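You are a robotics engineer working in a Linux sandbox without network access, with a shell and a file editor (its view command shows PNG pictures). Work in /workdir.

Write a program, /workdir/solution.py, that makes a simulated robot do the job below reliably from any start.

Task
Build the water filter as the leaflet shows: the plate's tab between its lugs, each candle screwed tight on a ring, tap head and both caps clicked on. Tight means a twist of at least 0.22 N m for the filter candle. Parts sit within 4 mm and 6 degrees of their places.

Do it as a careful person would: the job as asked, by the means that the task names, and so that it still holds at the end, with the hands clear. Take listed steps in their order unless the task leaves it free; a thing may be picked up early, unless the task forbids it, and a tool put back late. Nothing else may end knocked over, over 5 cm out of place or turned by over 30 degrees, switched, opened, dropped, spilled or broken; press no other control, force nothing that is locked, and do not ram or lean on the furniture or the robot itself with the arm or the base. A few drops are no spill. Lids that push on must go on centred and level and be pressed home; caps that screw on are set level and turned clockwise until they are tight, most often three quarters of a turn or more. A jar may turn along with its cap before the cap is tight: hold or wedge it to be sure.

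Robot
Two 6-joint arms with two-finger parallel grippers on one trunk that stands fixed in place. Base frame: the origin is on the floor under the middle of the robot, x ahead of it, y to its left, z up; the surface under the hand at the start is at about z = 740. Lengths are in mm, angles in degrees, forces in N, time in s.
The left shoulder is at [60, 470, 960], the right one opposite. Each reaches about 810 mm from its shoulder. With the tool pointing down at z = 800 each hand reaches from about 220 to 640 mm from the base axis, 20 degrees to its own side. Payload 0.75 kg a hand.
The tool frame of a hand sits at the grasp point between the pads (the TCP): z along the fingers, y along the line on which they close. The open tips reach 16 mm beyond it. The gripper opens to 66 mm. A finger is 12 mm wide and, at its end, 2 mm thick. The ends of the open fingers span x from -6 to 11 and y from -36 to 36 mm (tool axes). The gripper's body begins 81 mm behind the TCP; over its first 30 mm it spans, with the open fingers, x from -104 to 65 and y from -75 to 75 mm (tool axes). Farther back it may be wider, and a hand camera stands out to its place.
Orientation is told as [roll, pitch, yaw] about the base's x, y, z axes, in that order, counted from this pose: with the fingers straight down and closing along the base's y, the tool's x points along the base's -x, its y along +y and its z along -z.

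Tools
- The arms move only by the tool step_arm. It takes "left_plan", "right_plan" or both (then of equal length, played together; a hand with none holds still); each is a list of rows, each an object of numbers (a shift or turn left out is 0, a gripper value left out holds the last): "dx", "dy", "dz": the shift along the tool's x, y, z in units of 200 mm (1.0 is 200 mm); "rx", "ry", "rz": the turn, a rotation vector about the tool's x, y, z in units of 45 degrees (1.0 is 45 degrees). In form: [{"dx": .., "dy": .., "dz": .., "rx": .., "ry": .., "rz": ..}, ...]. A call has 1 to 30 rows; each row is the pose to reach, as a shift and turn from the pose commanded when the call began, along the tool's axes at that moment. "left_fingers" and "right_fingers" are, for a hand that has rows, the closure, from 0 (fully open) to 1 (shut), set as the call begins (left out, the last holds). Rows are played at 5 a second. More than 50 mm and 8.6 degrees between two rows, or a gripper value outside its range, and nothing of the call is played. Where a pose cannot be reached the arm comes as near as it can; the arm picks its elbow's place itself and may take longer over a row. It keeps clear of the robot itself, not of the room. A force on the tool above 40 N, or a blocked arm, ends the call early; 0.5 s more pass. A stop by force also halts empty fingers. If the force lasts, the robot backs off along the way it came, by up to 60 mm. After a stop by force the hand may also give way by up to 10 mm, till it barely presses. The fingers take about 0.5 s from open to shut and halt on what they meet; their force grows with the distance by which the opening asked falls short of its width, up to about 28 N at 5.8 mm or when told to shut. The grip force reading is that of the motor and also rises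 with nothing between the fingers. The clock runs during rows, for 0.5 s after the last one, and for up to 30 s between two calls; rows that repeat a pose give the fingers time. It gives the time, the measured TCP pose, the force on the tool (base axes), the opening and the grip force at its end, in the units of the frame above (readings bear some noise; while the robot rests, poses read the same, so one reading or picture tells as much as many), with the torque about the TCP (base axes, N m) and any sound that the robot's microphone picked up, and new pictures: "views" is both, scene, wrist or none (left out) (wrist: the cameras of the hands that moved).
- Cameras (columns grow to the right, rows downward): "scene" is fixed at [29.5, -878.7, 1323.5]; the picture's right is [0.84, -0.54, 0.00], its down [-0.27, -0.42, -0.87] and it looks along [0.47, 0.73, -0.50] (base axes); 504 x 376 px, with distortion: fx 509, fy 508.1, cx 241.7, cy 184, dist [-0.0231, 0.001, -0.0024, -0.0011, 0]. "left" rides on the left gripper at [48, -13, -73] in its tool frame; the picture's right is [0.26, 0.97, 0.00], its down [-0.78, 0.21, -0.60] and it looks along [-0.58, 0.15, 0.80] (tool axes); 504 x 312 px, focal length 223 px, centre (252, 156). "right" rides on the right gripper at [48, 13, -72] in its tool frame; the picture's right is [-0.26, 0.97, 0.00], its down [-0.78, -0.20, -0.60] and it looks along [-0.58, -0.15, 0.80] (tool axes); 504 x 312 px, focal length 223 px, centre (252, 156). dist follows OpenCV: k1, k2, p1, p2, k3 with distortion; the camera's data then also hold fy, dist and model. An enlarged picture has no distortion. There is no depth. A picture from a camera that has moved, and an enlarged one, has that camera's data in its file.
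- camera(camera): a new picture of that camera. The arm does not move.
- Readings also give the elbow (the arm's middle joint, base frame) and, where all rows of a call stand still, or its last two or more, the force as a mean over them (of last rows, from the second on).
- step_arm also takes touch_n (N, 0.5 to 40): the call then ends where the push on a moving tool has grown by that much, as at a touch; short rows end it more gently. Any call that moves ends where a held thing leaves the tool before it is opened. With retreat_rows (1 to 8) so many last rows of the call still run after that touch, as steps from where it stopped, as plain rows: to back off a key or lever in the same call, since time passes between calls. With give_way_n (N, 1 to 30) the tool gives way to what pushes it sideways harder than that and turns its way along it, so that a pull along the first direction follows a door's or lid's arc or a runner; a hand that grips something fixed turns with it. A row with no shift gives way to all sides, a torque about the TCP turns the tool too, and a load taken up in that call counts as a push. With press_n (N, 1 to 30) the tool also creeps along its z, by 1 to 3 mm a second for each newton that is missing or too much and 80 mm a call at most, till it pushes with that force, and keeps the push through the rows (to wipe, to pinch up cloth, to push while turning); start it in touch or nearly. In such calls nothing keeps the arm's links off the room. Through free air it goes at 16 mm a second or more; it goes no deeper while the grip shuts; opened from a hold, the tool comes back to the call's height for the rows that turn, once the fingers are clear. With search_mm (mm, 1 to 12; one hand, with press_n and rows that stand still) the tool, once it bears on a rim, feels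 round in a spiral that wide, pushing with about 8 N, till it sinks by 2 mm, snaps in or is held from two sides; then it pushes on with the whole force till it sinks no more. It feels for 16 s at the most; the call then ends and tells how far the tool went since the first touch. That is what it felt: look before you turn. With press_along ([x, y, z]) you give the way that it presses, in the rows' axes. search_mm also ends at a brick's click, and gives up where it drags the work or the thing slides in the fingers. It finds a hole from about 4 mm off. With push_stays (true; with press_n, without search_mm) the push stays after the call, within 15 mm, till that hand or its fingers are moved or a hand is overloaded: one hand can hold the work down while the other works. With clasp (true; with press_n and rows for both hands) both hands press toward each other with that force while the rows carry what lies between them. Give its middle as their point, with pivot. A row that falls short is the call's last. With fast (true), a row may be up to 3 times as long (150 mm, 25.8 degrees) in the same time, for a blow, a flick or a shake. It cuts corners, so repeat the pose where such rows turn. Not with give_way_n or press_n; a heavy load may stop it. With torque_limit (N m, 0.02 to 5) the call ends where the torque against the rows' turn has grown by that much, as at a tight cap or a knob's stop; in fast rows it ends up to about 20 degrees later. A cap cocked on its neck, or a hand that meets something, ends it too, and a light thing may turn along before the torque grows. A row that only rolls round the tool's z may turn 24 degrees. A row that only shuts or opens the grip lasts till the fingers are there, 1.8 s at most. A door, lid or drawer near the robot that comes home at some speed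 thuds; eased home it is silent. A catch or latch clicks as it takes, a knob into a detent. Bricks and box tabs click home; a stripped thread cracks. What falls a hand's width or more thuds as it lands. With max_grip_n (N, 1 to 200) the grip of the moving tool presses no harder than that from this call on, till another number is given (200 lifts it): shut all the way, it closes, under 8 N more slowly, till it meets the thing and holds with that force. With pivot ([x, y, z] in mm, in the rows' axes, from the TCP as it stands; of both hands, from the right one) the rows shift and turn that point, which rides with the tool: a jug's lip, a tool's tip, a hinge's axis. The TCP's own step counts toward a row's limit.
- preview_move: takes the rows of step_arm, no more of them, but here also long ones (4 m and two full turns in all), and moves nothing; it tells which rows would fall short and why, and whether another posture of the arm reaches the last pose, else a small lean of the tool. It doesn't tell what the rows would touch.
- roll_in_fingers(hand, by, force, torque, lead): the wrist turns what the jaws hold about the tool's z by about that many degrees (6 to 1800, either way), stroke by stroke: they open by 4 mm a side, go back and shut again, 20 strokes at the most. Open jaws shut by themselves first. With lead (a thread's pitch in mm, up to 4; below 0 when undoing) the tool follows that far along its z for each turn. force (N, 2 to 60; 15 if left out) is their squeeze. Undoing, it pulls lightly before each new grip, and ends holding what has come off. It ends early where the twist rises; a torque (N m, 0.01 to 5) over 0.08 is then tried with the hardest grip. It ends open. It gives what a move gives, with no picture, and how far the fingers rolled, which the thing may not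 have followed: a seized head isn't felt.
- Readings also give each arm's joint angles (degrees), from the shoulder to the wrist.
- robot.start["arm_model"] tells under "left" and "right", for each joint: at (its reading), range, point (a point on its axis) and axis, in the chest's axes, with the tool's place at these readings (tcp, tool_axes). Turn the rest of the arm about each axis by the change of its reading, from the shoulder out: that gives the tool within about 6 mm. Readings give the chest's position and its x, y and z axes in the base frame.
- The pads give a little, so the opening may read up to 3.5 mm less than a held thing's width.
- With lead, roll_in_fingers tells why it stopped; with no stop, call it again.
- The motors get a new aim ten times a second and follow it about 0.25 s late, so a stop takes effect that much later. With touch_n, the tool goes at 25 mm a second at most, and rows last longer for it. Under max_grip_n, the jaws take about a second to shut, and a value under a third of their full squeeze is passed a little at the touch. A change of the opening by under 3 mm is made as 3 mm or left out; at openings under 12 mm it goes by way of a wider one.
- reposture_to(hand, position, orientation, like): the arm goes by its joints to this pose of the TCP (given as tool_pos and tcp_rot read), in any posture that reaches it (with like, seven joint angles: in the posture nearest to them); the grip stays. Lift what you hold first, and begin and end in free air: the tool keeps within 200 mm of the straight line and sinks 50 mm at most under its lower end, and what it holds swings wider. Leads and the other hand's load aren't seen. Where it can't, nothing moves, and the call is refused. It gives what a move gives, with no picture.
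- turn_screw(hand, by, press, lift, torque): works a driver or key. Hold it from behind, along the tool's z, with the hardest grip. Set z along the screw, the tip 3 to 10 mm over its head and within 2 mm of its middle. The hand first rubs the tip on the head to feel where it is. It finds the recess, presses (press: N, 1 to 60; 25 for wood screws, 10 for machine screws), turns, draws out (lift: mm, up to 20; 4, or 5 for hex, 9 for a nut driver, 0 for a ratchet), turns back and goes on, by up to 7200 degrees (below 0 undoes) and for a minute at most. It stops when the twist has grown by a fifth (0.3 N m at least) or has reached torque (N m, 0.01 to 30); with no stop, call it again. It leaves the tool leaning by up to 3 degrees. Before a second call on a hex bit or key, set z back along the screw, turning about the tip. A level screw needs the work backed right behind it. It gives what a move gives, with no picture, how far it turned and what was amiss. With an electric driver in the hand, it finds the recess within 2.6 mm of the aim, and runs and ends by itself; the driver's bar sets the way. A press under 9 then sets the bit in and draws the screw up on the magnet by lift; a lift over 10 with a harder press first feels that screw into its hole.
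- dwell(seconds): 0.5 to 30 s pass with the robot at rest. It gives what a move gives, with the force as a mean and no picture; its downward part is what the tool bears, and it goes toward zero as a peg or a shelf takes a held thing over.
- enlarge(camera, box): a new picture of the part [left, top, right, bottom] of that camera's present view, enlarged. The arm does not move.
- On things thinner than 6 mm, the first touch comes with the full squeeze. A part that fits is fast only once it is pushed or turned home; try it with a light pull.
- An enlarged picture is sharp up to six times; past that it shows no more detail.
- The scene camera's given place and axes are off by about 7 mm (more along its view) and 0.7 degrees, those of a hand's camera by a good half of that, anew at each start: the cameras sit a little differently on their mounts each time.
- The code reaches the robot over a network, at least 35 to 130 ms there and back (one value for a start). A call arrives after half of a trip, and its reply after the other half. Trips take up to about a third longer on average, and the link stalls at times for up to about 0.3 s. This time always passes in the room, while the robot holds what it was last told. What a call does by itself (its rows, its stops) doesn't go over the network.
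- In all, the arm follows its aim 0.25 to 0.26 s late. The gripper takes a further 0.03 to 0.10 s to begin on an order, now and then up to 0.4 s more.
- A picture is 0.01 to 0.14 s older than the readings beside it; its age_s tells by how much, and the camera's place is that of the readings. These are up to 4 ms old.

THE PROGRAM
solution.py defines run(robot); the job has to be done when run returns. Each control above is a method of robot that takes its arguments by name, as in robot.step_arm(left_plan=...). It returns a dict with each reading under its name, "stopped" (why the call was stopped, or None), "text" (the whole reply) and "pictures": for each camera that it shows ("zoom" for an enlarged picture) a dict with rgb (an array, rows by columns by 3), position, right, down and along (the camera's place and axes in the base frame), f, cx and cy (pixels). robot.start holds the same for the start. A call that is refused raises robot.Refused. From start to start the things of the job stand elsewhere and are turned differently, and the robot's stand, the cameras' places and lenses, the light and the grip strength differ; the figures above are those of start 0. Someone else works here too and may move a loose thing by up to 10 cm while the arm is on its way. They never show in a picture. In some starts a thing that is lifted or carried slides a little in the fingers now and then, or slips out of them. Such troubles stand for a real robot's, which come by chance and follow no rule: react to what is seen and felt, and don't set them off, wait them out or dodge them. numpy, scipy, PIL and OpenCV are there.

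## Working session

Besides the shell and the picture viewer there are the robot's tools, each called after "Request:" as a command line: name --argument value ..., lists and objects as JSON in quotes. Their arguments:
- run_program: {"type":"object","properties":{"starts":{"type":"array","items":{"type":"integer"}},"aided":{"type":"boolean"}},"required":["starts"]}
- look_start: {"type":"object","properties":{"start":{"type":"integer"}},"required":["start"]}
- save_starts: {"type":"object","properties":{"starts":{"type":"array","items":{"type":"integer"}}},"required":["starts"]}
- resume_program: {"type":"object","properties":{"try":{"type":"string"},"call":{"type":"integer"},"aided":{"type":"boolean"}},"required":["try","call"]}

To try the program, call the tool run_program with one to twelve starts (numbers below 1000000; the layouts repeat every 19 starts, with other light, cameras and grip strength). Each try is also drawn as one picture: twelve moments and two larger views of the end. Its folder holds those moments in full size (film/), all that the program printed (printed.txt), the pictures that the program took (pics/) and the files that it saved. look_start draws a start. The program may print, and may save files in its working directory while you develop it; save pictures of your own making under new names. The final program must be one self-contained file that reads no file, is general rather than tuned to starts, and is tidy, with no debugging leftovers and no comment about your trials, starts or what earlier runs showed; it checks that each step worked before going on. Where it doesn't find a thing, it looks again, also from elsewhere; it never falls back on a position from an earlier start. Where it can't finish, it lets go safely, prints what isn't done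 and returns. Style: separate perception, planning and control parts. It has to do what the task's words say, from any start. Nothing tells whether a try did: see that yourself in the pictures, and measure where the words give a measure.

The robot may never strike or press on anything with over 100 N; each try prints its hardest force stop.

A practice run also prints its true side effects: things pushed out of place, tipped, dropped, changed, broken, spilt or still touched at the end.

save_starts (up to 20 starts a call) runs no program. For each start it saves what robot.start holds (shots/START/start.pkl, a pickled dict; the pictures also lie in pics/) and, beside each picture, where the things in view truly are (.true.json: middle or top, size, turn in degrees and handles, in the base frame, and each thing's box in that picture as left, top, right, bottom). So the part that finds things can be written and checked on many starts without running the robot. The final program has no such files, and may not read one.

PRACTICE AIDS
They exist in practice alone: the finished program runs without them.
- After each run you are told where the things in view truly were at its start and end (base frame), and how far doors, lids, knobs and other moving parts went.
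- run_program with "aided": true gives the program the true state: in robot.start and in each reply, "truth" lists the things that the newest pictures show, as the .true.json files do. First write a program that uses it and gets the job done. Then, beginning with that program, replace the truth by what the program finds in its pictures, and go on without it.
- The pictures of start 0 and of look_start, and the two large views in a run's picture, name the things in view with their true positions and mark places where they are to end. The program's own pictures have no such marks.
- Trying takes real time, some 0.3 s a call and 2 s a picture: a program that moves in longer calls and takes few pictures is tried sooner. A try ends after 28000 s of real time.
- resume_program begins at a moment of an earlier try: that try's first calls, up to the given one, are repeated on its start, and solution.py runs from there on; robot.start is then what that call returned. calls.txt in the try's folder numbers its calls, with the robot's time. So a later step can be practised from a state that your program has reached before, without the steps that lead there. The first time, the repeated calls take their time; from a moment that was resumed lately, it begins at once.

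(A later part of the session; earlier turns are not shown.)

```bash
cd /workdir/src2; cat geom.py shapes.py parts.py
```

```text
"""Builds the gravity water filter shown on the leaflet."""

import contextlib
import functools

import cv2
import numpy as np
from scipy.spatial.transform import Rotation

# =============================================================================
# Geometry. Lengths are in mm, angles in degrees, poses are 4x4 matrices.
# =============================================================================

UP = np.array([0.0, 0.0, 1.0])
FINGERS_DOWN = np.diag([-1.0, 1.0, -1.0])


class Setback(Exception):
    """A step went wrong in a way that a new look and a new try may mend."""


def vec(*values):
    return np.array(values, float)


def unit(v):
    v = np.asarray(v, float)
    return v / np.maximum(np.linalg.norm(v, axis=-1, keepdims=True), 1e-9)


def norm(v):
    return float(np.linalg.norm(v))


def wrap(angle):
    return (angle + 180.0) % 360.0 - 180.0


def heading(v):
    return float(np.degrees(np.arctan2(v[1], v[0])))


def bearing(angle):
    return vec(np.cos(np.radians(angle)), np.sin(np.radians(angle)), 0.0)


def rot(rotation_vector):
    return cv2.Rodrigues(np.radians(np.asarray(rotation_vector, float)))[0]


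def rot_x(angle):
    return rot([angle, 0.0, 0.0])


def rot_y(angle):
    return rot([0.0, angle, 0.0])


def rot_z(angle):
    return rot([0.0, 0.0, angle])


def rot_log(R):
    if np.trace(R) > 0.0:
        axis = vec(R[2, 1] - R[1, 2], R[0, 2] - R[2, 0], R[1, 0] - R[0, 1])
        return np.degrees(np.arctan2(norm(axis), np.trace(R) - 1.0)) * unit(axis)
    return np.degrees(Rotation.from_matrix(R).as_rotvec())


def angle_between(a, b):
    return float(np.degrees(np.arccos(np.clip(unit(a) @ unit(b), -1.0, 1.0))))


def rot_between(a, b):
    """The smallest rotation that takes direction a to direction b."""
    return rot(unit(np.cross(a, b)) * angle_between(a, b))


def pose(position=(0.0, 0.0, 0.0), R=None):
    T = np.eye(4)
    T[:3, 3] = position
    if R is not None:
        T[:3, :3] = R
    return T


def inverse(T):
    return pose(-T[:3, :3].T @ T[:3, 3], T[:3, :3].T)


def apply(T, points):
    return np.asarray(points, float) @ T[:3, :3].T + T[:3, 3]


def place_of(T):
    return T[:3, 3].copy()


def axis_of(T):
    return T[:3, 2].copy()


def yaw_of(T):
    return heading(T[:3, 0])


def shifted(T, shift):
    return pose(T[:3, 3] + shift, T[:3, :3])


def turned(T, R, about):
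    """Pose T after the rotation R about a point."""
    return pose(about + R @ (T[:3, 3] - about), R @ T[:3, :3])


def nudged(T, step, about):
    """Pose T after a shift and a turn about a point, both along the base axes."""
    return shifted(turned(T, rot(step[3:]), about), step[:3])


def slid(T, like):
    """Pose T after the level shift and the turn about the vertical that bring it nearest to another."""
    R = like[:3, :3] @ T[:3, :3].T
    return pose([*like[:2, 3], T[2, 3]], rot_z(heading([R[0, 0] + R[1, 1], R[1, 0] - R[0, 1]])) @ T[:3, :3])


def carried(lever):
    """The matrix that carries a small shift and turn over to a point at the end of a lever."""
    M = np.eye(6)
    M[:3, 3:] = np.radians(np.cross(np.eye(3), lever).T)
    return M


def along(T):
    """The matrix that takes a small shift and turn from the axes of a pose to those of the base."""
    return np.kron(np.eye(2), T[:3, :3])


def stiffness_along(T, spread):
    """The information matrix, along the base axes, of a spread that is given along the axes of a pose."""
    return along(T) @ np.diag(np.asarray(spread, float) ** -2.0) @ along(T).T


def difference(A, B):
    """The shift and the turn, along the base axes, that take pose B to pose A."""
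    return np.r_[A[:3, 3] - B[:3, 3], rot_log(A[:3, :3] @ B[:3, :3].T)]


def between(A, B, step, turn):
    """Even steps from pose A, which is left out, to pose B."""
    d = difference(B, A)
    count = int(max(norm(d[:3]) / step, norm(d[3:]) / turn)) + 1
    return [pose(A[:3, 3] + d[:3] * k / count, rot(d[3:] * k / count) @ A[:3, :3]) for k in range(1, count)] + [B]


def tool_axes(azimuth, tilt=0.0):
    """Fingers that lean from straight down towards the azimuth and close level."""
    return rot_z(azimuth) @ rot_y(-tilt) @ FINGERS_DOWN


def circle(radius, z=0.0, count=24):
    a = np.arange(count) * 2.0 * np.pi / count
    return np.c_[radius * np.cos(a), radius * np.sin(a), np.full(count, z)]
from geom import *

# =============================================================================
# Perception: pictures, shapes and their edges
# =============================================================================

EDGE_CONTRAST = 12.0  # the step in grey levels that counts as half an edge
CHANCE = 0.25  # the mean response along edges that are not there, in a busy picture
EDGE_WORTH = 0.2  # neighbouring edge points err together, so each counts for less than one


class View:
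    """A picture without distortion, with its camera's pose and what hides parts of it."""

    def __init__(self, picture, camera_pose=None):
        self.f, self.cx, self.cy = float(picture["f"]), float(picture["cx"]), float(picture["cy"])
        rgb = np.asarray(picture["rgb"], np.uint8)
        if picture.get("dist") is not None:
            lens = np.array([[self.f, 0, self.cx - 0.5], [0, picture.get("fy", self.f), self.cy - 0.5], [0, 0, 1]])
            ideal = lens.copy()
            ideal[1, 1] = self.f
            rgb = cv2.undistort(rgb, lens, np.asarray(picture["dist"], float), None, ideal)
        if camera_pose is None:
            axes = np.c_[picture["right"], picture["down"], picture["along"]]
            camera_pose = pose(picture["position"], Rotation.from_matrix(axes).as_matrix())
        self.rgb, self.pose = rgb, camera_pose
        self.height, self.width = rgb.shape[:2]
        self.hidden = np.zeros(rgb.shape[:2], np.uint8)
        self.blockers = []
        self.smooth = cv2.GaussianBlur(rgb.astype(np.float32), (0, 0), 0.7)

    @property
    def eye(self):
        return self.pose[:3, 3]

    def depth(self, points):
        return (np.asarray(points, float) - self.eye) @ self.pose[:3, 2]

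    def project(self, points):
        local = (np.asarray(points, float) - self.eye) @ self.pose[:3, :3]
        return self.f * local[..., :2] / np.maximum(local[..., 2:], 1.0) + [self.cx, self.cy]

    def rays(self, pixels):
        flat = (np.asarray(pixels, float) - [self.cx, self.cy]) / self.f
        return np.concatenate([flat, np.ones_like(flat[..., :1])], -1) @ self.pose[:3, :3].T

    def on_level(self, pixels, z):
        rays = self.rays(pixels)
        return self.eye + rays * ((z - self.eye[2]) / np.minimum(rays[..., 2], -1e-3))[..., None]

    def within(self, pixels, border):
        u, v = pixels[..., 0], pixels[..., 1]
        return (u > border) & (u < self.width - border) & (v > border) & (v < self.height - border)

    def shows(self, pixels, border=3):
        rows, columns = np.clip(pixels[..., 1], 0, self.height - 1), np.clip(pixels[..., 0], 0, self.width - 1)
        return self.within(pixels, border) & (self.hidden[rows.astype(int), columns.astype(int)] == 0)

    def sees(self, points):
        """Which points no other known thing stands in front of."""
        free = np.ones(len(points), bool)
        for shape, T in self.blockers:
            to_local = inverse(T)
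            eye = apply(to_local, self.eye)
            rays = apply(to_local, points) - eye
            near = np.linalg.norm(np.cross(unit(rays), shape.centre - eye), axis=1) < shape.size
            if near.any() and not shape.clear:
                free[near] &= (1.0 - shape.cast(eye, rays[near])[0]) * np.linalg.norm(rays[near], axis=1) < 2.0
        return free

    def colours(self, pixels):
        grid = np.atleast_3d(pixels.reshape(len(pixels), -1, 2) - 0.5).astype(np.float32)
        found = cv2.remap(self.smooth, grid[..., 0], grid[..., 1], cv2.INTER_LINEAR, borderMode=cv2.BORDER_REPLICATE)
        return found.reshape(pixels.shape[:-1] + (3,))

    def box_round(self, points, margin):
        """The box of the view's own proportions that holds the points; None if that is about the whole view."""
        size = vec(self.width, self.height)
        pixels = np.clip(self.project(points), 0.0, size)
        border = margin * self.f / max(float(np.median(self.depth(points))), 30.0)
        low, high = pixels.min(0) - border, pixels.max(0) + border
        share = max(((high - low) / size).max(), 1.0 / 6.0)
        if share > 0.9:
            return None
        corner = np.clip((low + high - size * share) / 2, 0.0, size * (1.0 - share))
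        return np.r_[corner, corner + size * share]

    def hide_edges(self, shape, T, margin):
        """Masks the lines that a known thing draws in the view, lest they be taken for another's."""
        if self.depth(apply(T, shape.centre)) > 20.0:
            radius = margin * self.f / self.depth(apply(T, shape.centre))
            for pixel in Edges(shape, T, self, count=4.0 * shape.size / margin).in_picture(T)[0]:
                cv2.circle(self.hidden, tuple(pixel.astype(int).tolist()), int(radius + 1.5), 1, -1)

    def hide(self, points, margin=1.0):
        """Marks the convex hull of these points as hiding what lies behind it."""
        points = points[self.depth(points) > 3.0]
        if len(points) < 3:
            return
        hull = cv2.convexHull(np.clip(self.project(points), -2e4, 2e4).astype(np.int32))
        cv2.fillConvexPoly(self.hidden, hull, 1)
        thickness = int(2 * margin * self.f / np.median(self.depth(points)))
        cv2.polylines(self.hidden, [hull], True, 1, int(np.clip(thickness, 1, 100)))


def creases(profile):
    """The corners of a profile that are sharp enough to show as a line."""
    corners = np.array(profile, float)
    slopes = [heading(step) for step in np.diff(corners, axis=0)]
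    bends = [90.0] + [abs(wrap(b - a)) for a, b in zip(slopes, slopes[1:])] + [90.0]
    return [tuple(corner) for corner, bend in zip(corners, bends) if bend > 22.0 and corner[0] > 0]


class Shape:
    """A part's surface, made of upright bodies of revolution and boxes.

    A lathe is (colour, (x, y) of its axis, profile of (radius, z) corners);
    a box is (colour, lowest corner, highest corner).
    """

    def __init__(self, lathes=(), boxes=(), clear=False):
        self.lathes, self.boxes, self.clear = lathes, boxes, clear
        bands = [(x, y, *a, *b) for _, (x, y), profile in lathes for a, b in zip(profile, profile[1:])]
        self.bands = np.array(bands, float).reshape(-1, 6)
        self.rings = np.array(sorted({(x, y, *corner) for _, (x, y), profile in lathes for corner in creases(profile)}), float)
        self.face_colours = np.array([c for c, _, profile in lathes for _ in profile[1:]] + [b[0] for b in boxes] + [""])
        corners = np.array([(i, j, k) for i in (0, 1) for j in (0, 1) for k in (0, 1)])
        pairs = [(a, b) for a in range(8) for b in range(a) if np.abs(corners[a] - corners[b]).sum() == 1]
        solids = [np.where(corners, high, low).astype(float) for _, low, high in boxes]
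        self.lines = np.array([(s[a], s[b]) for s in solids for a, b in pairs], float).reshape(-1, 2, 3)
        self.hull = np.vstack([circle(r, z, 16) + [x, y, 0] for _, (x, y), profile in lathes for r, z in profile] + solids)
        self.centre = vec(0.0, 0.0, (self.hull[:, 2].min() + self.hull[:, 2].max()) / 2)
        self.size = float(np.linalg.norm(self.hull - self.centre, axis=1).max())
        self.skin = self._skin(max(8.0, self.size / 6))

    def _skin(self, spacing):
        points = [self.lines.reshape(-1, 3), self.lines.mean(1)]
        for x, y, r0, z0, r1, z1 in self.bands:
            for share in np.linspace(0.0, 1.0, int(np.hypot(r1 - r0, z1 - z0) / spacing) + 2):
                r, z = r0 + share * (r1 - r0), z0 + share * (z1 - z0)
                points.append(circle(r, z, int(2 * np.pi * r / spacing) + 1) + [x, y, 0])
        points = np.vstack(points)
        return points[np.unique(np.round(points / spacing * 1.5), axis=0, return_index=True)[1]]

    def distance(self, points):
        """How far each point is from the surface."""
        x, y, r0, z0, r1, z1 = self.bands.T[:, None, :]
        r, z = np.hypot(points[:, :1] - x, points[:, 1:2] - y) - r0, points[:, 2:] - z0
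        share = np.clip((r * (r1 - r0) + z * (z1 - z0)) / ((r1 - r0) ** 2 + (z1 - z0) ** 2), 0.0, 1.0)
        nearest = np.hypot(r - share * (r1 - r0), z - share * (z1 - z0)).min(1, initial=np.inf)
        for _, low, high in self.boxes:
            nearest = np.minimum(nearest, np.linalg.norm(points - np.clip(points, low, high), axis=1))
        return nearest

    def cast(self, origin, rays):
        """For each ray the share of its length at which it first meets a face, and that face's number."""
        x, y, r0, z0, r1, z1 = self.bands.T[:, None, :]
        dx, dy, dz = rays.T[:, :, None]
        ox, oy, oz = origin[0] - x, origin[1] - y, origin[2]
        flat = np.abs(z1 - z0) < 1e-6
        with np.errstate(all="ignore"):
            slope = (r1 - r0) / np.where(flat, 1.0, z1 - z0)
            reach = r0 + slope * (oz - z0)
            a = dx * dx + dy * dy - (slope * dz) ** 2
            b = ox * dx + oy * dy - reach * slope * dz
            root = np.sqrt(b * b - a * (ox * ox + oy * oy - reach * reach))
            shares = np.full(a.shape, np.inf)
            for t in ((-b - root) / a, (-b + root) / a):
                z = oz + t * dz
                shares = np.where(((z - z0) * (z - z1) <= 0) & (t > 0) & (t < shares), t, shares)
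            t = (z0 - oz) / dz
            r = np.hypot(ox + t * dx, oy + t * dy)
            shares = np.where(flat, np.where(((r - r0) * (r - r1) <= 0) & (t > 0), t, np.inf), shares)
            for _, low, high in self.boxes:
                t0, t1 = (low - origin) / rays, (high - origin) / rays
                near, far = np.minimum(t0, t1).max(1), np.maximum(t0, t1).min(1)
                shares = np.c_[shares, np.where((near <= far) & (near > 0), near, np.inf)]
        first = shares.min(1)
        return first, np.where(np.isfinite(first), shares.argmin(1), -1)

    def edges(self, eye, spacing):
        """Points and tangents of the creases and outlines that can be seen from the eye."""
        points, tangents = [], []

        def add_line(a, b):
            count = int(round(norm(b - a) / spacing))
            if count:
                points.append(a + (b - a) * ((np.arange(count) + 0.5) / count)[:, None])
                tangents.append(np.tile(unit(b - a), (count, 1)))

        for x, y, r, z in self.rings:
            around = circle(1.0, 0.0, int(np.clip(2 * np.pi * r / spacing, 8, 160)))
            points.append(around * r + [x, y, z])
            tangents.append(np.c_[-around[:, 1], around[:, 0], around[:, 2]])
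        for x, y, r0, z0, r1, z1 in self.bands:
            if abs(z1 - z0) > 1e-6:
                away = eye - [x, y, 0]
                cosine = (r0 + (r1 - r0) / (z1 - z0) * (eye[2] - z0)) / max(norm(away[:2]), 1e-6)
                for side in (-1, 1) if abs(cosine) < 1 else ():
                    out = bearing(heading(away) + side * np.degrees(np.arccos(cosine)))
                    add_line(out * (r0 + 0.02) + [x, y, z0], out * (r1 + 0.02) + [x, y, z1])
        for a, b in self.lines:
            add_line(a, b)
        points, tangents = np.vstack(points), np.vstack(tangents)
        if self.clear:
            return points, tangents
        rays = points - eye
        seen = (1.0 - self.cast(eye, rays)[0]) * np.linalg.norm(rays, axis=1) < 0.3
        return points[seen], tangents[seen]


def joined(placed):
    """One shape made of several, each given with its upright pose in the frame of the whole."""
    lathes = [(colour, apply(T, [*axis, 0.0])[:2], [(r, z + T[2, 3]) for r, z in profile])
              for shape, T in placed for colour, axis, profile in shape.lathes if not shape.clear]
    return Shape(lathes, [(colour, low + place_of(T), high + place_of(T)) for shape, T in placed for colour, low, high in shape.boxes])


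class Edges:
    """The edge points of a shape that one view shows, in the shape's own frame."""

    def __init__(self, shape, T, view, count=60):
        self.view = view
        eye = apply(inverse(T), view.eye)
        pixel = max(view.depth(apply(T, shape.centre)), 20.0) / view.f
        spacing = max(min(shape.size, 200 * pixel) * 2 * np.pi / count, 2.0 * pixel)
        self.points, self.tangents = shape.edges(eye, spacing)
        self.total = len(self.points)
        pixels, normals = self.in_picture(T)
        keep = view.shows(pixels + 2 * normals) & view.shows(pixels - 2 * normals) & (view.depth(apply(T, self.points)) > 10)
        keep &= view.sees(apply(T, self.points))
        self.points, self.tangents = self.points[keep], self.tangents[keep]

    def in_picture(self, T):
        pixels = self.view.project(apply(T, self.points))
        along = unit(self.view.project(apply(T, self.points + 0.05 * self.tangents)) - pixels)
        return pixels, np.c_[-along[:, 1], along[:, 0]]

    def responses(self, T, reach):
        """How much of an edge the picture has at each step along each point's normal."""
        pixels, normals = self.in_picture(T)
        steps = np.arange(-reach - 2, reach + 3, dtype=float)
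        along = np.c_[normals[:, 1], -normals[:, 0]][:, None]
        spots = pixels[:, None] + steps[None, :, None] * normals[:, None]
        left, middle, right = (self.view.colours(spots + k * along) for k in (-1.0, 0.0, 1.0))
        across = np.linalg.norm((left + middle + right)[:, 2:] - (left + middle + right)[:, :-2], axis=2) / 3
        lengthwise = np.linalg.norm(right - left, axis=2)[:, 1:-1]
        before, here, after = across[:, :-2], across[:, 1:-1], across[:, 2:]
        peak = (here >= before) & (here > after) & self.view.shows(spots[:, 2:-2], 1)
        offsets = steps[2:-2] + np.where(peak, 0.5 * (after - before) / np.maximum(2 * here - before - after, 1e-3), 0)
        aligned = here ** 2 / (here ** 2 + (3.0 * lengthwise[:, 1:-1]) ** 2 + 1e-6)
        return pixels, normals, offsets, peak * aligned * here ** 2 / (here ** 2 + EDGE_CONTRAST ** 2)


class Fit:
    """A fitted pose, the mean response along its edges, and how many and what share of them are in view.

    For the calibration it also holds what the picture alone tells: the pose of the shape's
    middle in the camera's frame, and the information matrix of that pose along the base axes.
    """

    def __init__(self, T, score, count, share, seen, information):
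        self.pose, self.score, self.count, self.share, self.seen, self.information = T, score, count, share, seen, information

    @property
    def gain(self):
        """How much more of the picture's edges the fit explains than chance would."""
        return (self.score - CHANCE) * self.count


def edge_equations(edges, T, pivot, sigma):
    """Normal equations for a shift (mm) and a turn about the pivot (degrees), and the summed response."""
    view = edges.view
    if len(edges.points) < 3:
        return np.zeros((6, 6)), np.zeros(6), 0.0
    pixels, normals, offsets, strength = edges.responses(T, int(np.ceil(2.5 * sigma)))
    weights = strength * np.exp(-0.5 * (offsets / sigma) ** 2)
    total = weights.sum(1)
    miss = (weights * offsets).sum(1) / (total + 1e-6)
    trust = total / (total + 0.25) / (sigma ** 2 + (weights * offsets ** 2).sum(1) / (total + 1e-6) - miss ** 2)
    world = apply(T, edges.points)
    flat = (pixels - [view.cx, view.cy]) / view.f
    pull = np.c_[normals, -(normals * flat).sum(1)] @ view.pose[:3, :3].T * (view.f / view.depth(world))[:, None]
    jacobian = np.c_[pull, np.radians(np.cross(world - pivot, pull))]
    weighted = jacobian.T * trust * EDGE_WORTH
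    return weighted @ jacobian, weighted @ miss, float(weights.max(1).sum())


def fit_shape(shape, start, view, spread, reach=6.0, prior=None, pivot=None):
    """Moves a shape from the start pose till its edges lie on those in the view.

    spread tells how far the pose may be from the prior (the start, if left out), as three shifts of
    the pivot and three turns about it along the base axes, or as a whole information matrix.
    """
    prior = start if prior is None else prior
    pivot = shape.centre if pivot is None else pivot
    stiffness = np.diag(1.0 / np.asarray(spread, float) ** 2) if np.ndim(spread) == 1 else spread
    T, sigma = start, reach / 2.0
    while True:
        edges = Edges(shape, T, view)
        for _ in range(3):
            about = apply(T, pivot)
            information, pull, _ = edge_equations(edges, T, about, max(sigma, 0.8))
            drift = np.r_[about - apply(prior, pivot), rot_log(T[:3, :3] @ prior[:3, :3].T)]
            T = nudged(T, np.linalg.solve(information + stiffness, pull - stiffness @ drift), about)
        if sigma <= 0.8:
            break
        sigma *= 0.62
    middle = T @ pose(shape.centre)
    information, pull, response = edge_equations(edges, T, place_of(middle), 0.9)
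    information += np.diag(1.0 / vec(50, 50, 50, 10, 10, 10) ** 2)
    seen = inverse(view.pose) @ nudged(middle, np.linalg.solve(information, pull), place_of(middle))
    count = len(edges.points)
    return Fit(T, response / max(count, 12), count, count / max(edges.total, 1), seen, information)


def slide_search(shape, T, view, reach, keep=3):
    """Poses, best first, at which the shape's edges match when it is slid across the view by up to reach (mm)."""
    edges = Edges(shape, T, view)
    centre = apply(T, shape.centre)
    if len(edges.points) < 6:
        return [T]
    per_mm = view.f / max(view.depth(centre), 20.0)
    scale = min(1.0, 28.0 / (shape.size * per_mm), 45.0 / (reach * per_mm))
    span = int(np.ceil(reach * per_mm * scale))
    maps = direction_maps(view, scale)
    maps = np.pad(maps, ((0, 0), (span, span), (span, span)), constant_values=CHANCE)
    pixels, normals = edges.in_picture(T)
    bins = np.round(np.arctan2(normals[:, 1], normals[:, 0]) / np.pi * len(maps)).astype(int) % len(maps)
    votes = np.zeros((2 * span + 1, 2 * span + 1), np.float32)
    for k, (u, v) in zip(bins, (pixels * scale).astype(int)):
        votes += maps[k, v:v + 2 * span + 1, u:u + 2 * span + 1]
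    rows, columns = np.nonzero(votes >= cv2.dilate(votes, np.ones((5, 5))))
    best = np.argsort(-votes[rows, columns])[:keep]
    spot = view.project(centre)
    found = []
    for shift in (np.c_[columns, rows][best] - span) / scale:
        found.append(turned(T, rot_between(view.rays(spot), view.rays(spot + shift)), view.eye))
    return found


def direction_maps(view, scale, bins=12):
    """Edge responses of a shrunken view, one map for each direction of the edge's normal."""
    size = (int(np.ceil(view.width * scale)), int(np.ceil(view.height * scale)))
    small = cv2.GaussianBlur(cv2.resize(view.rgb, size, interpolation=cv2.INTER_AREA).astype(np.float32), (0, 0), 0.6)
    gx, gy = cv2.Sobel(small, cv2.CV_32F, 1, 0) / 4, cv2.Sobel(small, cv2.CV_32F, 0, 1) / 4
    xx, xy, yy = (gx * gx).sum(2), (gx * gy).sum(2), (gy * gy).sum(2)
    power = xx + yy + 1e-6
    strength = power / (power + (1.6 * EDGE_CONTRAST) ** 2)
    hidden = cv2.resize(view.hidden, size, interpolation=cv2.INTER_NEAREST) > 0
    maps = []
    for a in np.arange(bins) * np.pi / bins:
        c, s = np.float32(np.cos(a)), np.float32(np.sin(a))
        aligned = (c * c * xx + 2 * c * s * xy + s * s * yy) / power
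        maps.append(np.where(hidden, np.float32(CHANCE), cv2.GaussianBlur(strength * aligned ** 4, (0, 0), 0.6)))
    return np.array(maps)
from shapes import *

# =============================================================================
# The parts. Each part's frame has z = 0 at its foot; +x points to the tank's tap and the plate's tab.
# =============================================================================

TABLE_TOP, BOARD_TOP = 740.0, 752.0
BOARD_HALF = vec(170.0, 420.0)
SOCKET = vec(127.6, 0.0, 0.0)
STUDS = [bearing(a) * 46.0 for a in (60.0, 180.0, 300.0)]
STUD_PROFILE = [(5.9, 17.2), (5.9, 34.5), (5.2, 35.5), (5.2, 37.2), (0.0, 37.2)]

SHAPES = {
    "board": Shape(boxes=[("black", (*-BOARD_HALF, TABLE_TOP - BOARD_TOP), (*BOARD_HALF, 0.0))]),
    "tank": Shape(
        [("white", (0, 0), [(88.7, 3), (82, 72)]),
         ("blue", (0, 0), [(82, 72), (82, 78.8)]),
         ("white", (0, 0), [(82, 78.8), (82, 185), (78.6, 185), (78.6, 79), (0, 79)]),
         ("white", SOCKET[:2], [(5.6, 67), (6.6, 80), (12.9, 91), (12.9, 125.4), (9.5, 125.4), (9.5, 111), (0, 111)]),
         ("white", SOCKET[:2], [(31.3, 5.2), (31.3, 14.3), (0, 14.3)])],
        [("blue", (80, -20.2, 171.5), (99.7, 20.2, 182.9)), ("blue", (87.7, -20.2, 182.9), (99.7, -13.8, 192.7)),
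         ("blue", (87.7, 13.8, 182.9), (99.7, 20.2, 192.7)), ("white", (80, -39, 2), (164.5, 39, 5.2))]),
    "plate": Shape(
        [("blue", (0, 0), [(0, 0), (76, 0), (77, 9.6), (86, 9.6), (86, 25.7), (84.4, 25.7), (83, 17.2), (6.7, 17.2),
                           (6.7, 54), (5, 57), (0, 57)])]
        + [("white", stud[:2], STUD_PROFILE) for stud in STUDS],
        [("blue", (84, -11.7, 9.8), (103.7, 11.7, 16.3))]),
    "ring": Shape([("red", (0, 0), [(7.2, 0), (17, 0), (17, 4.6), (7.2, 4.6), (7.2, 0)])]),
    "barrel": Shape([("glass", (0, 0), [(78.5, 2), (82, 2), (82, 133), (78.5, 133)])], clear=True),
    "lid": Shape([("white", (0, 0), [(76, 0), (76, 8.4), (85, 8.4), (85, 13), (27.8, 13), (27.8, 29), (24.7, 29), (24.7, 7.4)])]),
    "strainer": Shape([("steel", (0, 0), [(0, 0), (21, 0), (23.4, 3), (23.4, 28), (28.2, 28), (28.2, 31.6), (23.5, 31.6),
                                          (23.5, 42), (20.4, 42), (20.4, 2), (0, 2)])]),
    "candle": Shape([("white", (0, 0), [(6.5, 0), (24.5, 0), (24.5, 16.1), (23.9, 16.1)]),
                     ("beige", (0, 0), [(23.9, 16.1), (23.9, 86.8), (20.4, 97.2), (10, 101.8), (0, 103)])]),
    "dust cap": Shape([("blue", (0, 0), [(0, 0.4), (28, 0.4), (28, 11.7), (26, 16), (0, 16)])]),
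    "tap head": Shape([("blue", (0, 0), [(0, 0), (8.5, 0), (8.5, 12.7), (14.7, 12.7), (14.7, 22.9), (11.5, 28), (0, 28)])]),
    "vent cap": Shape([("grey", (0, 0), [(0, 0), (11, 0), (11, 13.1), (8, 18), (0, 18)])]),
}

# The parts in the order in which they are looked for: the large ones first, as they hide the others.
INVENTORY = ["tank", "plate", "lid", "barrel"] + ["candle"] * 3 + ["ring"] * 3 + ["dust cap", "tap head", "strainer", "vent cap"]
KEYED = ("board", "tank", "plate")

# What holds a part ready on the board, and how high it holds it.
HOLDERS = {"ring": (Shape([("", (0, 0), [(5.2, 0), (5.2, 16), (0, 16)])]), 7.5),
           "tap head": (Shape([("", (0, 0), [(13.5, 0), (13.5, 12.5), (0, 12.5)])]), 0.0)}

# The leans of a part's axis at which it can rest on a level top, besides upright.
OTHER_RESTS = {"candle": (90.5,), "strainer": (80.0, 180.0), "tap head": (90.0, 180.0), "vent cap": (90.0, 180.0),
               "dust cap": (180.0,)}


class Seat:
    """Where a part sits on its carrier, and the heights over that place at which things happen to it.

    At entry it begins to slide in, at catch it meets its snap or thread, and at rise it clears all the rest.
    """

    def __init__(self, kind, carrier, place, entry, catch=0.0, rise=0.0):
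        self.kind, self.carrier, self.place, self.entry, self.catch = kind, carrier, place, entry, catch
        self.rise = max(rise, entry) + 25.0
        self.screws = kind == "candle"
        self.clicks = catch > 0.0 and not self.screws


LEAFLET = ([Seat("tap head", "tank", SOCKET + UP * 112.8, 13.0, catch=3.0),
            Seat("plate", "tank", UP * 175.6, 10.0),
            Seat("vent cap", "plate", UP * 45.8, 11.5, catch=3.0)]
           + [Seat("ring", "plate", stud + UP * 17.0, 20.0) for stud in STUDS]
           + [Seat("candle", "plate", stud + UP * 21.8, 16.0, catch=6.3) for stud in STUDS]
           + [Seat("barrel", "plate", UP * 17.2, 9.0, rise=112.0),
              Seat("lid", "barrel", UP * 126.6, 9.0),
              Seat("strainer", "lid", UP * 1.0, 28.0),
              Seat("dust cap", "strainer", UP * 31.6, 11.0, catch=3.0)])


def rest_pose(shape, spot, lean=0.0, yaw=0.0):
    """The pose of a shape that rests on a level top with its middle over the spot."""
    T = pose(R=rot_z(yaw) @ rot_y(lean))
    middle = apply(T, shape.centre)
    lowest = apply(T, shape.hull)[:, 2].min() if lean else 0.0
    return shifted(T, spot - [middle[0], middle[1], lowest])
```

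```bash
cd /workdir/src2; cat fing.py kin.py calib.py arm.py
```

```text
from shapes import *


class Fingers:
    """The outline of a gripper's two fingers as its own camera sees them, in the tool frame."""

    centre, size = vec(0.0, 0.0, 0.0), 45.0
    OUTLINE = [((-1.2, 0.0, 16.4), (-21.1, 5.4, -40.0), 20), ((-1.2, 0.0, 16.4), (8.9, 0.0, 16.4), 8),
               ((8.9, 1.2, 16.4), (17.4, 18.6, -25.0), 20)]
    SECTIONS = [(16.4, -1.2, 8.9, 0.0, 1.8), (-31.0, -17.5, 18.7, 1.0, 21.5), (-44.0, -22.0, 28.5, 1.5, 26.0),
                (-54.0, -24.0, 31.5, 1.5, 27.0), (-64.0, -22.0, 27.0, 1.5, 25.0)]

    def __init__(self, opening):
        self.opening = opening

    def _placed(self, points, side):
        return (np.asarray(points, float) + [0.0, self.opening / 2, 0.0]) * [1.0, side, 1.0]

    def edges(self, eye, spacing):
        points, tangents = [], []
        for side in (-1.0, 1.0):
            for start, end, count in self.OUTLINE:
                a, b = self._placed([start, end], side)
                points.append(a + (b - a) * (np.arange(1, count + 1) / (count + 1))[:, None])
                tangents.append(np.tile(unit(b - a), (count, 1)))
        return np.vstack(points), np.vstack(tangents)

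    def pieces(self):
        """Convex pieces that together hold both fingers."""
        cuts = [[(x, y, z) for x in (x0, x1) for y in (y0, y1)] for z, x0, x1, y0, y1 in self.SECTIONS]
        return [self._placed(a + b, side) for side in (-1.0, 1.0) for a, b in zip(cuts, cuts[1:])]


def sight_fingers(view, opening):
    """The fit of the fingers in a view whose pose is in the tool frame; None if they don't show."""
    fingers = Fingers(opening)
    stiffness = stiffness_along(view.pose, [3.0, 3.0, 8.0, 0.25, 0.25, 0.25])
    fits = [fit_shape(fingers, guess, view, stiffness, reach=16, prior=pose())
            for depth in (-14.0, -7.0, 0.0, 7.0, 14.0) for guess in slide_search(fingers, pose(view.pose[:3, 2] * depth), view, 12, 2)]
    best = max(fits, key=lambda fit: fit.score)
    return best if best.score > 0.5 else None
from geom import *

TOOL_IN_WRIST = np.array([[0.0, 0.0, 1.0], [0.0, 1.0, 0.0], [-1.0, 0.0, 0.0]])
JOINTS = [0, 1, 3, 4, 5, 6]


class Linkage:
    """Forward and inverse kinematics of one arm, sized from the robot's arm model.

    The joints are waist, shoulder, elbow, forearm twist, wrist bend and wrist roll, as they are read.
    offsets and base tell how the true arm differs from its readings.
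    """

    def __init__(self, model, chest):
        points = np.array(model["point"], float)
        self.mirror = float(np.sign(model["axis"][0][2]))
        self.shoulder = points[1] + chest
        self.limits = np.array(model["range"], float)[JOINTS]
        upper = points[3] - points[1]
        self.upper, self.fore = norm(upper), norm(points[5] - points[3])
        self.hand = norm(np.array(model["tcp"]) - points[5])
        ahead = upper @ bearing(self.mirror * model["at"][0])
        self.crook = np.degrees(np.arctan2(ahead, upper[2])) - model["at"][1]
        self.offsets, self.base = np.zeros(6), pose(self.shoulder)

    def chain(self, q):
        """The elbow, the wrist and the tool's pose at these joint angles."""
        q = q + self.offsets
        waist = self.base[:3, :3] @ rot_z(self.mirror * q[0])
        elbow = self.base[:3, 3] + waist @ rot_y(q[1] + self.crook)[:, 2] * self.upper
        R = waist @ rot_y(q[1] + q[2] - 90.0)
        wrist = elbow + R[:, 0] * self.fore
        R = R @ rot_x(self.mirror * q[3]) @ rot_y(q[4]) @ rot_x(self.mirror * q[5])
        return elbow, wrist, pose(wrist + R[:, 0] * self.hand, R @ TOOL_IN_WRIST)

    def forward(self, q):
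        return self.chain(q)[2]

    def jacobian(self, q):
        """The TCP's shift and the tool's turn for a degree of each joint."""
        T = self.forward(q)
        return np.array([difference(self.forward(q + step), T) for step in np.eye(6) * 0.01]).T / 0.01

    def inverse(self, T):
        """Joint angles with the elbow up and the wrist bent down; None if the arm is too short."""
        T = inverse(self.base) @ T
        to_wrist = T[:3, 3] - T[:3, 2] * self.hand
        span = norm(to_wrist)
        if not abs(self.upper - self.fore) + 1.0 < span < self.upper + self.fore:
            return None
        slant = np.degrees(np.arctan2(norm(to_wrist[:2]), to_wrist[2]))
        at_shoulder = np.degrees(np.arccos((self.upper ** 2 + span ** 2 - self.fore ** 2) / (2 * self.upper * span)))
        at_wrist = np.degrees(np.arccos((self.fore ** 2 + span ** 2 - self.upper ** 2) / (2 * self.fore * span)))
        waist, lift = heading(to_wrist), slant - at_shoulder - self.crook
        W = (rot_z(waist) @ rot_y(slant + at_wrist - 90.0)).T @ T[:3, :3] @ TOOL_IN_WRIST.T
        twist, bend, roll = np.degrees([np.arctan2(W[1, 0], -W[2, 0]), np.arccos(np.clip(W[0, 0], -1, 1)),
                                        np.arctan2(W[0, 1], W[0, 2])])
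        m = self.mirror
        return vec(m * waist, lift, slant + at_wrist - lift, m * twist, bend, m * roll) - self.offsets

    def levers(self, q):
        """How far (m) the elbow lies out from the shoulder, the wrist from the elbow and the TCP from the wrist."""
        elbow, wrist, tool = self.chain(q)
        return np.diff([self.shoulder, elbow, wrist, place_of(tool)], axis=0) @ bearing(self.mirror * q[0]) / 1000.0
from fing import *

# =============================================================================
# Perception: calibrating the arms while measuring the parts
# =============================================================================

# An arm's errors: six joint offsets, the shift and the tilt of its base, the shift and the turn of its camera.
ERROR_SPREAD = vec(1, 1, 1, 1.5, 2.5, 3.5, 6, 4, 3, 0.6, 0.6, 2.5, 2.5, 5.5, 0.3, 0.3, 0.3)
SHAPE_ERROR = vec(0.45, 0.45, 0.45, 0.15, 0.15, 0.15)
FINGER_ERROR = vec(0.4, 0.4, 0.4, 0.8, 0.8, 0.8)


def weight_of(fit, error):
    return np.linalg.inv(np.linalg.inv(fit.information) + np.diag(error ** 2))


class Stay:
    """A shape's stay at one place: the pose expected there, its sightings and the pose that fits them all."""

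    def __init__(self, shape, T, spread):
        self.middle = pose(shape.centre)
        self.pose = self.expected = T
        self.spread, self.sightings = np.array(spread, float), []


class Calibration:
    """One least-squares problem for the errors of both arms and the poses of all that they have seen."""

    def __init__(self, arms):
        self.arms, self.stays = list(arms), []
        self.solve()

    def add(self, arm, stay, fit):
        if stay not in self.stays:
            self.stays.append(stay)
        stay.sightings.append((arm, arm.joints, arm.linkage.jacobian(arm.joints), fit.seen, weight_of(fit, SHAPE_ERROR)))
        self.solve()

    def forget(self, arm):
        for stay in self.stays:
            stay.sightings = [sighting for sighting in stay.sightings if sighting[0] is not arm]
        self.solve()

    def _terms(self):
        """Each term of the problem: its unknowns, its Jacobian, its weight and its miss."""
        count = len(ERROR_SPREAD)
        own = {arm: k * count + np.arange(count) for k, arm in enumerate(self.arms)}
        for arm in self.arms:
            yield own[arm], np.eye(count), np.diag(ERROR_SPREAD ** -2.0), arm.errors
            if arm.finger_fit is not None:
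                seen = arm.mount @ arm.finger_fit.seen
                jacobian = carried(place_of(seen) - place_of(arm.mount)) @ along(arm.mount)
                yield own[arm][-6:], jacobian, weight_of(arm.finger_fit, FINGER_ERROR), difference(seen, pose())
        for k, stay in enumerate(self.stays):
            unknowns = len(self.arms) * count + 6 * k + np.arange(6)
            middle = stay.pose @ stay.middle
            yield unknowns, np.eye(6), np.diag(stay.spread ** -2.0), difference(middle, stay.expected @ stay.middle)
            for arm, joints, by_joints, in_camera, weight in stay.sightings:
                tool = arm.linkage.forward(joints)
                seen = tool @ arm.mount @ in_camera
                levers = place_of(seen) - [place_of(tool), arm.linkage.shoulder, place_of(tool @ arm.mount)]
                jacobian = np.hstack([carried(levers[0]) @ by_joints, carried(levers[1])[:, :5],
                                      carried(levers[2]) @ along(tool @ arm.mount), -np.eye(6)])
                miss = difference(seen, middle)
                yield np.r_[own[arm], unknowns], jacobian, weight / np.sqrt(1.0 + miss @ weight @ miss / 12.0), miss

    def solve(self, rounds=3):
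        first = len(self.arms) * len(ERROR_SPREAD)
        for _ in range(rounds):
            information, pull = np.zeros((first + 6 * len(self.stays),) * 2), np.zeros(first + 6 * len(self.stays))
            for unknowns, jacobian, weight, miss in self._terms():
                information[np.ix_(unknowns, unknowns)] += jacobian.T @ weight @ jacobian
                pull[unknowns] -= jacobian.T @ weight @ miss
            step = np.linalg.solve(information, pull)
            for arm, change in zip(self.arms, step[:first].reshape(len(self.arms), -1)):
                arm.correct(arm.errors + change)
            for stay, change in zip(self.stays, step[first:].reshape(-1, 6)):
                stay.pose = nudged(stay.pose, change, place_of(stay.pose @ stay.middle))
from kin import *
from calib import *

# =============================================================================
# Control: one arm
# =============================================================================

FULL_OPENING = 66.0
JOINT_STIFFNESS = vec(2.0, 2.8, 5.0, 1.0, 1.0, 0.3)  # N m per degree

# How far (degrees) a command has to lead each joint against friction and the arm's weight, when the joint
# rises and when it falls: a share for each of the arm's three levers, and a constant.
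LAGS = np.array([
    [[0, 0, 0, 0.2], [-1.77, -0.66, -0.66, 0.33], [-0.38, -2.34, 0, 0.63], [0, 0, 0, 0.15], [0, 0, -1.1, 0.3], [0, 0, 0, 0.2]],
    [[0, 0, 0, -0.15], [-5.25, -2.79, -2.95, -0.61], [-0.27, -3.76, 0, 0.07], [0, 0, 0, -0.13], [0, 0, -1.1, -0.25],
     [0, 0, 0, -0.15]]])


def angles_to_axes(angles):
    return Rotation.from_euler("xyz", angles, degrees=True).as_matrix() @ FINGERS_DOWN


def axes_to_angles(R):
    return Rotation.from_matrix(R @ FINGERS_DOWN).as_euler("xyz", degrees=True)


def row_for(step):
    return dict(zip(("dx", "dy", "dz", "rx", "ry", "rz"), np.r_[step[:3, 3] / 200.0, rot_log(step[:3, :3]) / 45.0].tolist()))


class Arm:
    """One arm with its gripper and camera. Its tool pose is the true one, as far as the calibration knows it."""

    def __init__(self, robot, side):
        self.robot, self.side = robot, side
        model, chest = robot.start["arm_model"][side], np.array(robot.start["chest position"])
        self.as_read, self.linkage = Linkage(model, chest), Linkage(model, chest)
        self.held, self.in_hand, self.grasp, self.weight = None, None, None, 0.0
        self.trim, self.sounds = np.zeros((2, 6)), []
        self._note(robot.start)
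        self._lose_aim()
        self.lens = View(robot.start["pictures"][side])
        self.given_mount = self.lens.pose = inverse(self.read) @ self.lens.pose
        self.finger_fit = sight_fingers(self.lens, self.opening)
        self.correct(np.zeros(len(ERROR_SPREAD)))

    def correct(self, errors):
        self.errors, self.linkage.offsets = errors, errors[:6]
        self.linkage.base = pose(self.linkage.shoulder + errors[6:9], rot([*errors[9:11], 0.0]))
        self.mount = self.given_mount @ pose(errors[11:14], rot(errors[14:]))

    @property
    def tool(self):
        return self.linkage.forward(self.joints)

    @property
    def clicked(self):
        return any("snap" in sound or "click" in sound for sound in self.sounds)

    def _note(self, reply):
        self.joints = np.array(reply[self.side + "_joint angles"])[JOINTS]
        self._note_pose(pose(reply[self.side + "_tool_pos"], angles_to_axes(reply[self.side + "_tcp_rot"])))
        self.opening = reply[self.side + "_grip_width"]
        self.force = np.array(reply[self.side + "_contact_force"])
        self.moment = np.array(reply[self.side + "_moment"])
        self.sounds += [line for line in reply.get("text", "").splitlines() if line.startswith("heard")]
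        return reply

    def _note_pose(self, read):
        """Takes the joints from the pose as read, which has finer digits than they have."""
        solved = self.as_read.inverse(read)
        self.read = read
        if solved is not None and np.abs(solved - self.joints).max() < 20.0:
            self.joints = solved

    def _lose_aim(self):
        self.aim, self.aim_known = self.read, False

    def lags(self, q):
        """How far each joint's command has to lead the joint, when it rises and when it falls."""
        return LAGS @ np.r_[self.linkage.levers(q), 1.0] + self.trim + self.lead_for(q, UP * self.weight)

    def lead_for(self, q, force):
        """How far the joints' commands have to lead for the TCP to exert a force."""
        return np.degrees(self.linkage.jacobian(q)[:3].T @ force) / 1000.0 / JOINT_STIFFNESS if force.any() else 0.0

    def fix_aim(self):
        """Gives the arm an absolute command, so that the relative rows start from a known pose. Needs free air."""
        if not self.aim_known:
            aim = self.as_read.forward(self.joints + self.lags(self.joints).mean(0))
            try:
                self._note(self.robot.reposture_to(hand=self.side, position=place_of(aim).tolist(),
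                                                   orientation=axes_to_angles(aim[:3, :3]).tolist()))
                self.aim, self.aim_known = aim, True
            except self.robot.Refused:
                pass

    def play(self, commands, **options):
        """Plays joint commands as rows; returns why they were stopped, if they were."""
        poses = [self.aim]
        for command in commands:
            poses += between(poses[-1], self.as_read.forward(command), 48.0, 8.3)
        return self._play_poses(poses, options)

    def roll(self, angle, step=8.3, **options):
        """Turns the tool about its own axis and leaves the rest of the command as it is."""
        count = int(abs(angle) / step) + 1
        return self._play_poses([self.aim @ pose(R=rot_z(a)) for a in np.linspace(0.0, angle, count + 1)], options)

    def _play_poses(self, poses, options):
        for first in range(1, len(poses), 30):
            rows = [row_for(inverse(self.aim) @ T) for T in poses[first:first + 30]]
            reply = self._note(self.robot.step_arm(**{self.side + "_plan": rows}, **options))
            self.aim = poses[first + len(rows) - 1]
            if reply["stopped"] or "reach" in reply["text"]:
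                self._lose_aim()
                return reply["stopped"] or "out of reach"
        return None

    def follow(self, path, learn=False, push=None, **options):
        """Goes along a joint path, with each command led by what friction, weight and a push will take from it."""
        at, way, commands = self.joints, np.zeros(6), []
        for q in path:
            moving = np.abs(q - at) > 0.05
            way = np.where(moving, np.sign(q - at), way)
            rising, falling = self.lags(q)
            side = way.copy()
            if self.weight > 5.0:
                side[1:3] = np.where(way[1:3] == 0, 0.6 * way[2:0:-1], way[1:3])
            lead = (rising + falling + side * (rising - falling)) / 2 + (0.0 if push is None else self.lead_for(q, push))
            if not commands and len(path) > 1:
                commands.append(at + lead)
            at = np.where(moving, q, at)
            commands.append(at + lead)
        stopped = self.play(commands + commands[-1:], **options)
        if stopped:
            raise Setback(f"the {self.side} arm stopped: {stopped}")
        if learn:
            miss = np.clip(at - self.joints, -0.8, 0.8) * np.abs(way)
            self.trim += 0.3 * miss * np.where([way > 0, way < 0], 1.0, 0.5)

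    def line(self, T, step=25.0):
        """The joint path of a straight line to a pose."""
        path = [self.linkage.inverse(X) for X in between(self.tool, T, step, 6.0)]
        if any(q is None for q in path):
            raise Setback(f"a pose is beyond the {self.side} arm's reach")
        return path

    def glide(self, T, step=25.0, **options):
        self.follow(self.line(T, step), **options)

    def settle(self, T, within=0.6, tries=5):
        """Corrects the pose in free air till it is close enough; its height may be less exact."""
        for _ in range(tries):
            miss = difference(T, self.tool)
            if norm(miss[:3] * [1.0, 1.0, 0.4]) < within and norm(miss[3:]) < within:
                break
            self.glide(T, learn=True)

    def _work_fingers(self, closure, force):
        still = {self.side + "_plan": [{"dx": 0.0}] * 2, self.side + "_fingers": float(closure)}
        if self._note(self.robot.step_arm(**still, max_grip_n=force))["stopped"]:
            self._lose_aim()

    def open(self, width=FULL_OPENING):
        self._work_fingers(1.0 - min(width, FULL_OPENING) / FULL_OPENING, 200)

    def shut(self, force=200):
        self._work_fingers(1.0, force)

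    def photograph(self, points=None, margin=0.0):
        """A view from the hand's camera with the fingers masked, enlarged to some points and a margin round them."""
        self.lens.pose = self.tool @ self.mount
        box = None if points is None else self.lens.box_round(points, margin)
        if box is None:
            view = View(self.robot.camera(camera=self.side)["pictures"][self.side])
        else:
            view = View(self.robot.enlarge(camera=self.side, box=box.tolist())["pictures"]["zoom"])
        self._note_pose(view.pose @ inverse(self.given_mount))
        return self.placed(view, self.tool)

    def placed(self, view, tool):
        """The view as the camera has it at this tool pose."""
        view.pose, view.hidden = tool @ self.mount, np.zeros_like(view.hidden)
        for piece in Fingers(self.opening).pieces():
            view.hide(apply(tool, piece), 0.8)
        return view
```

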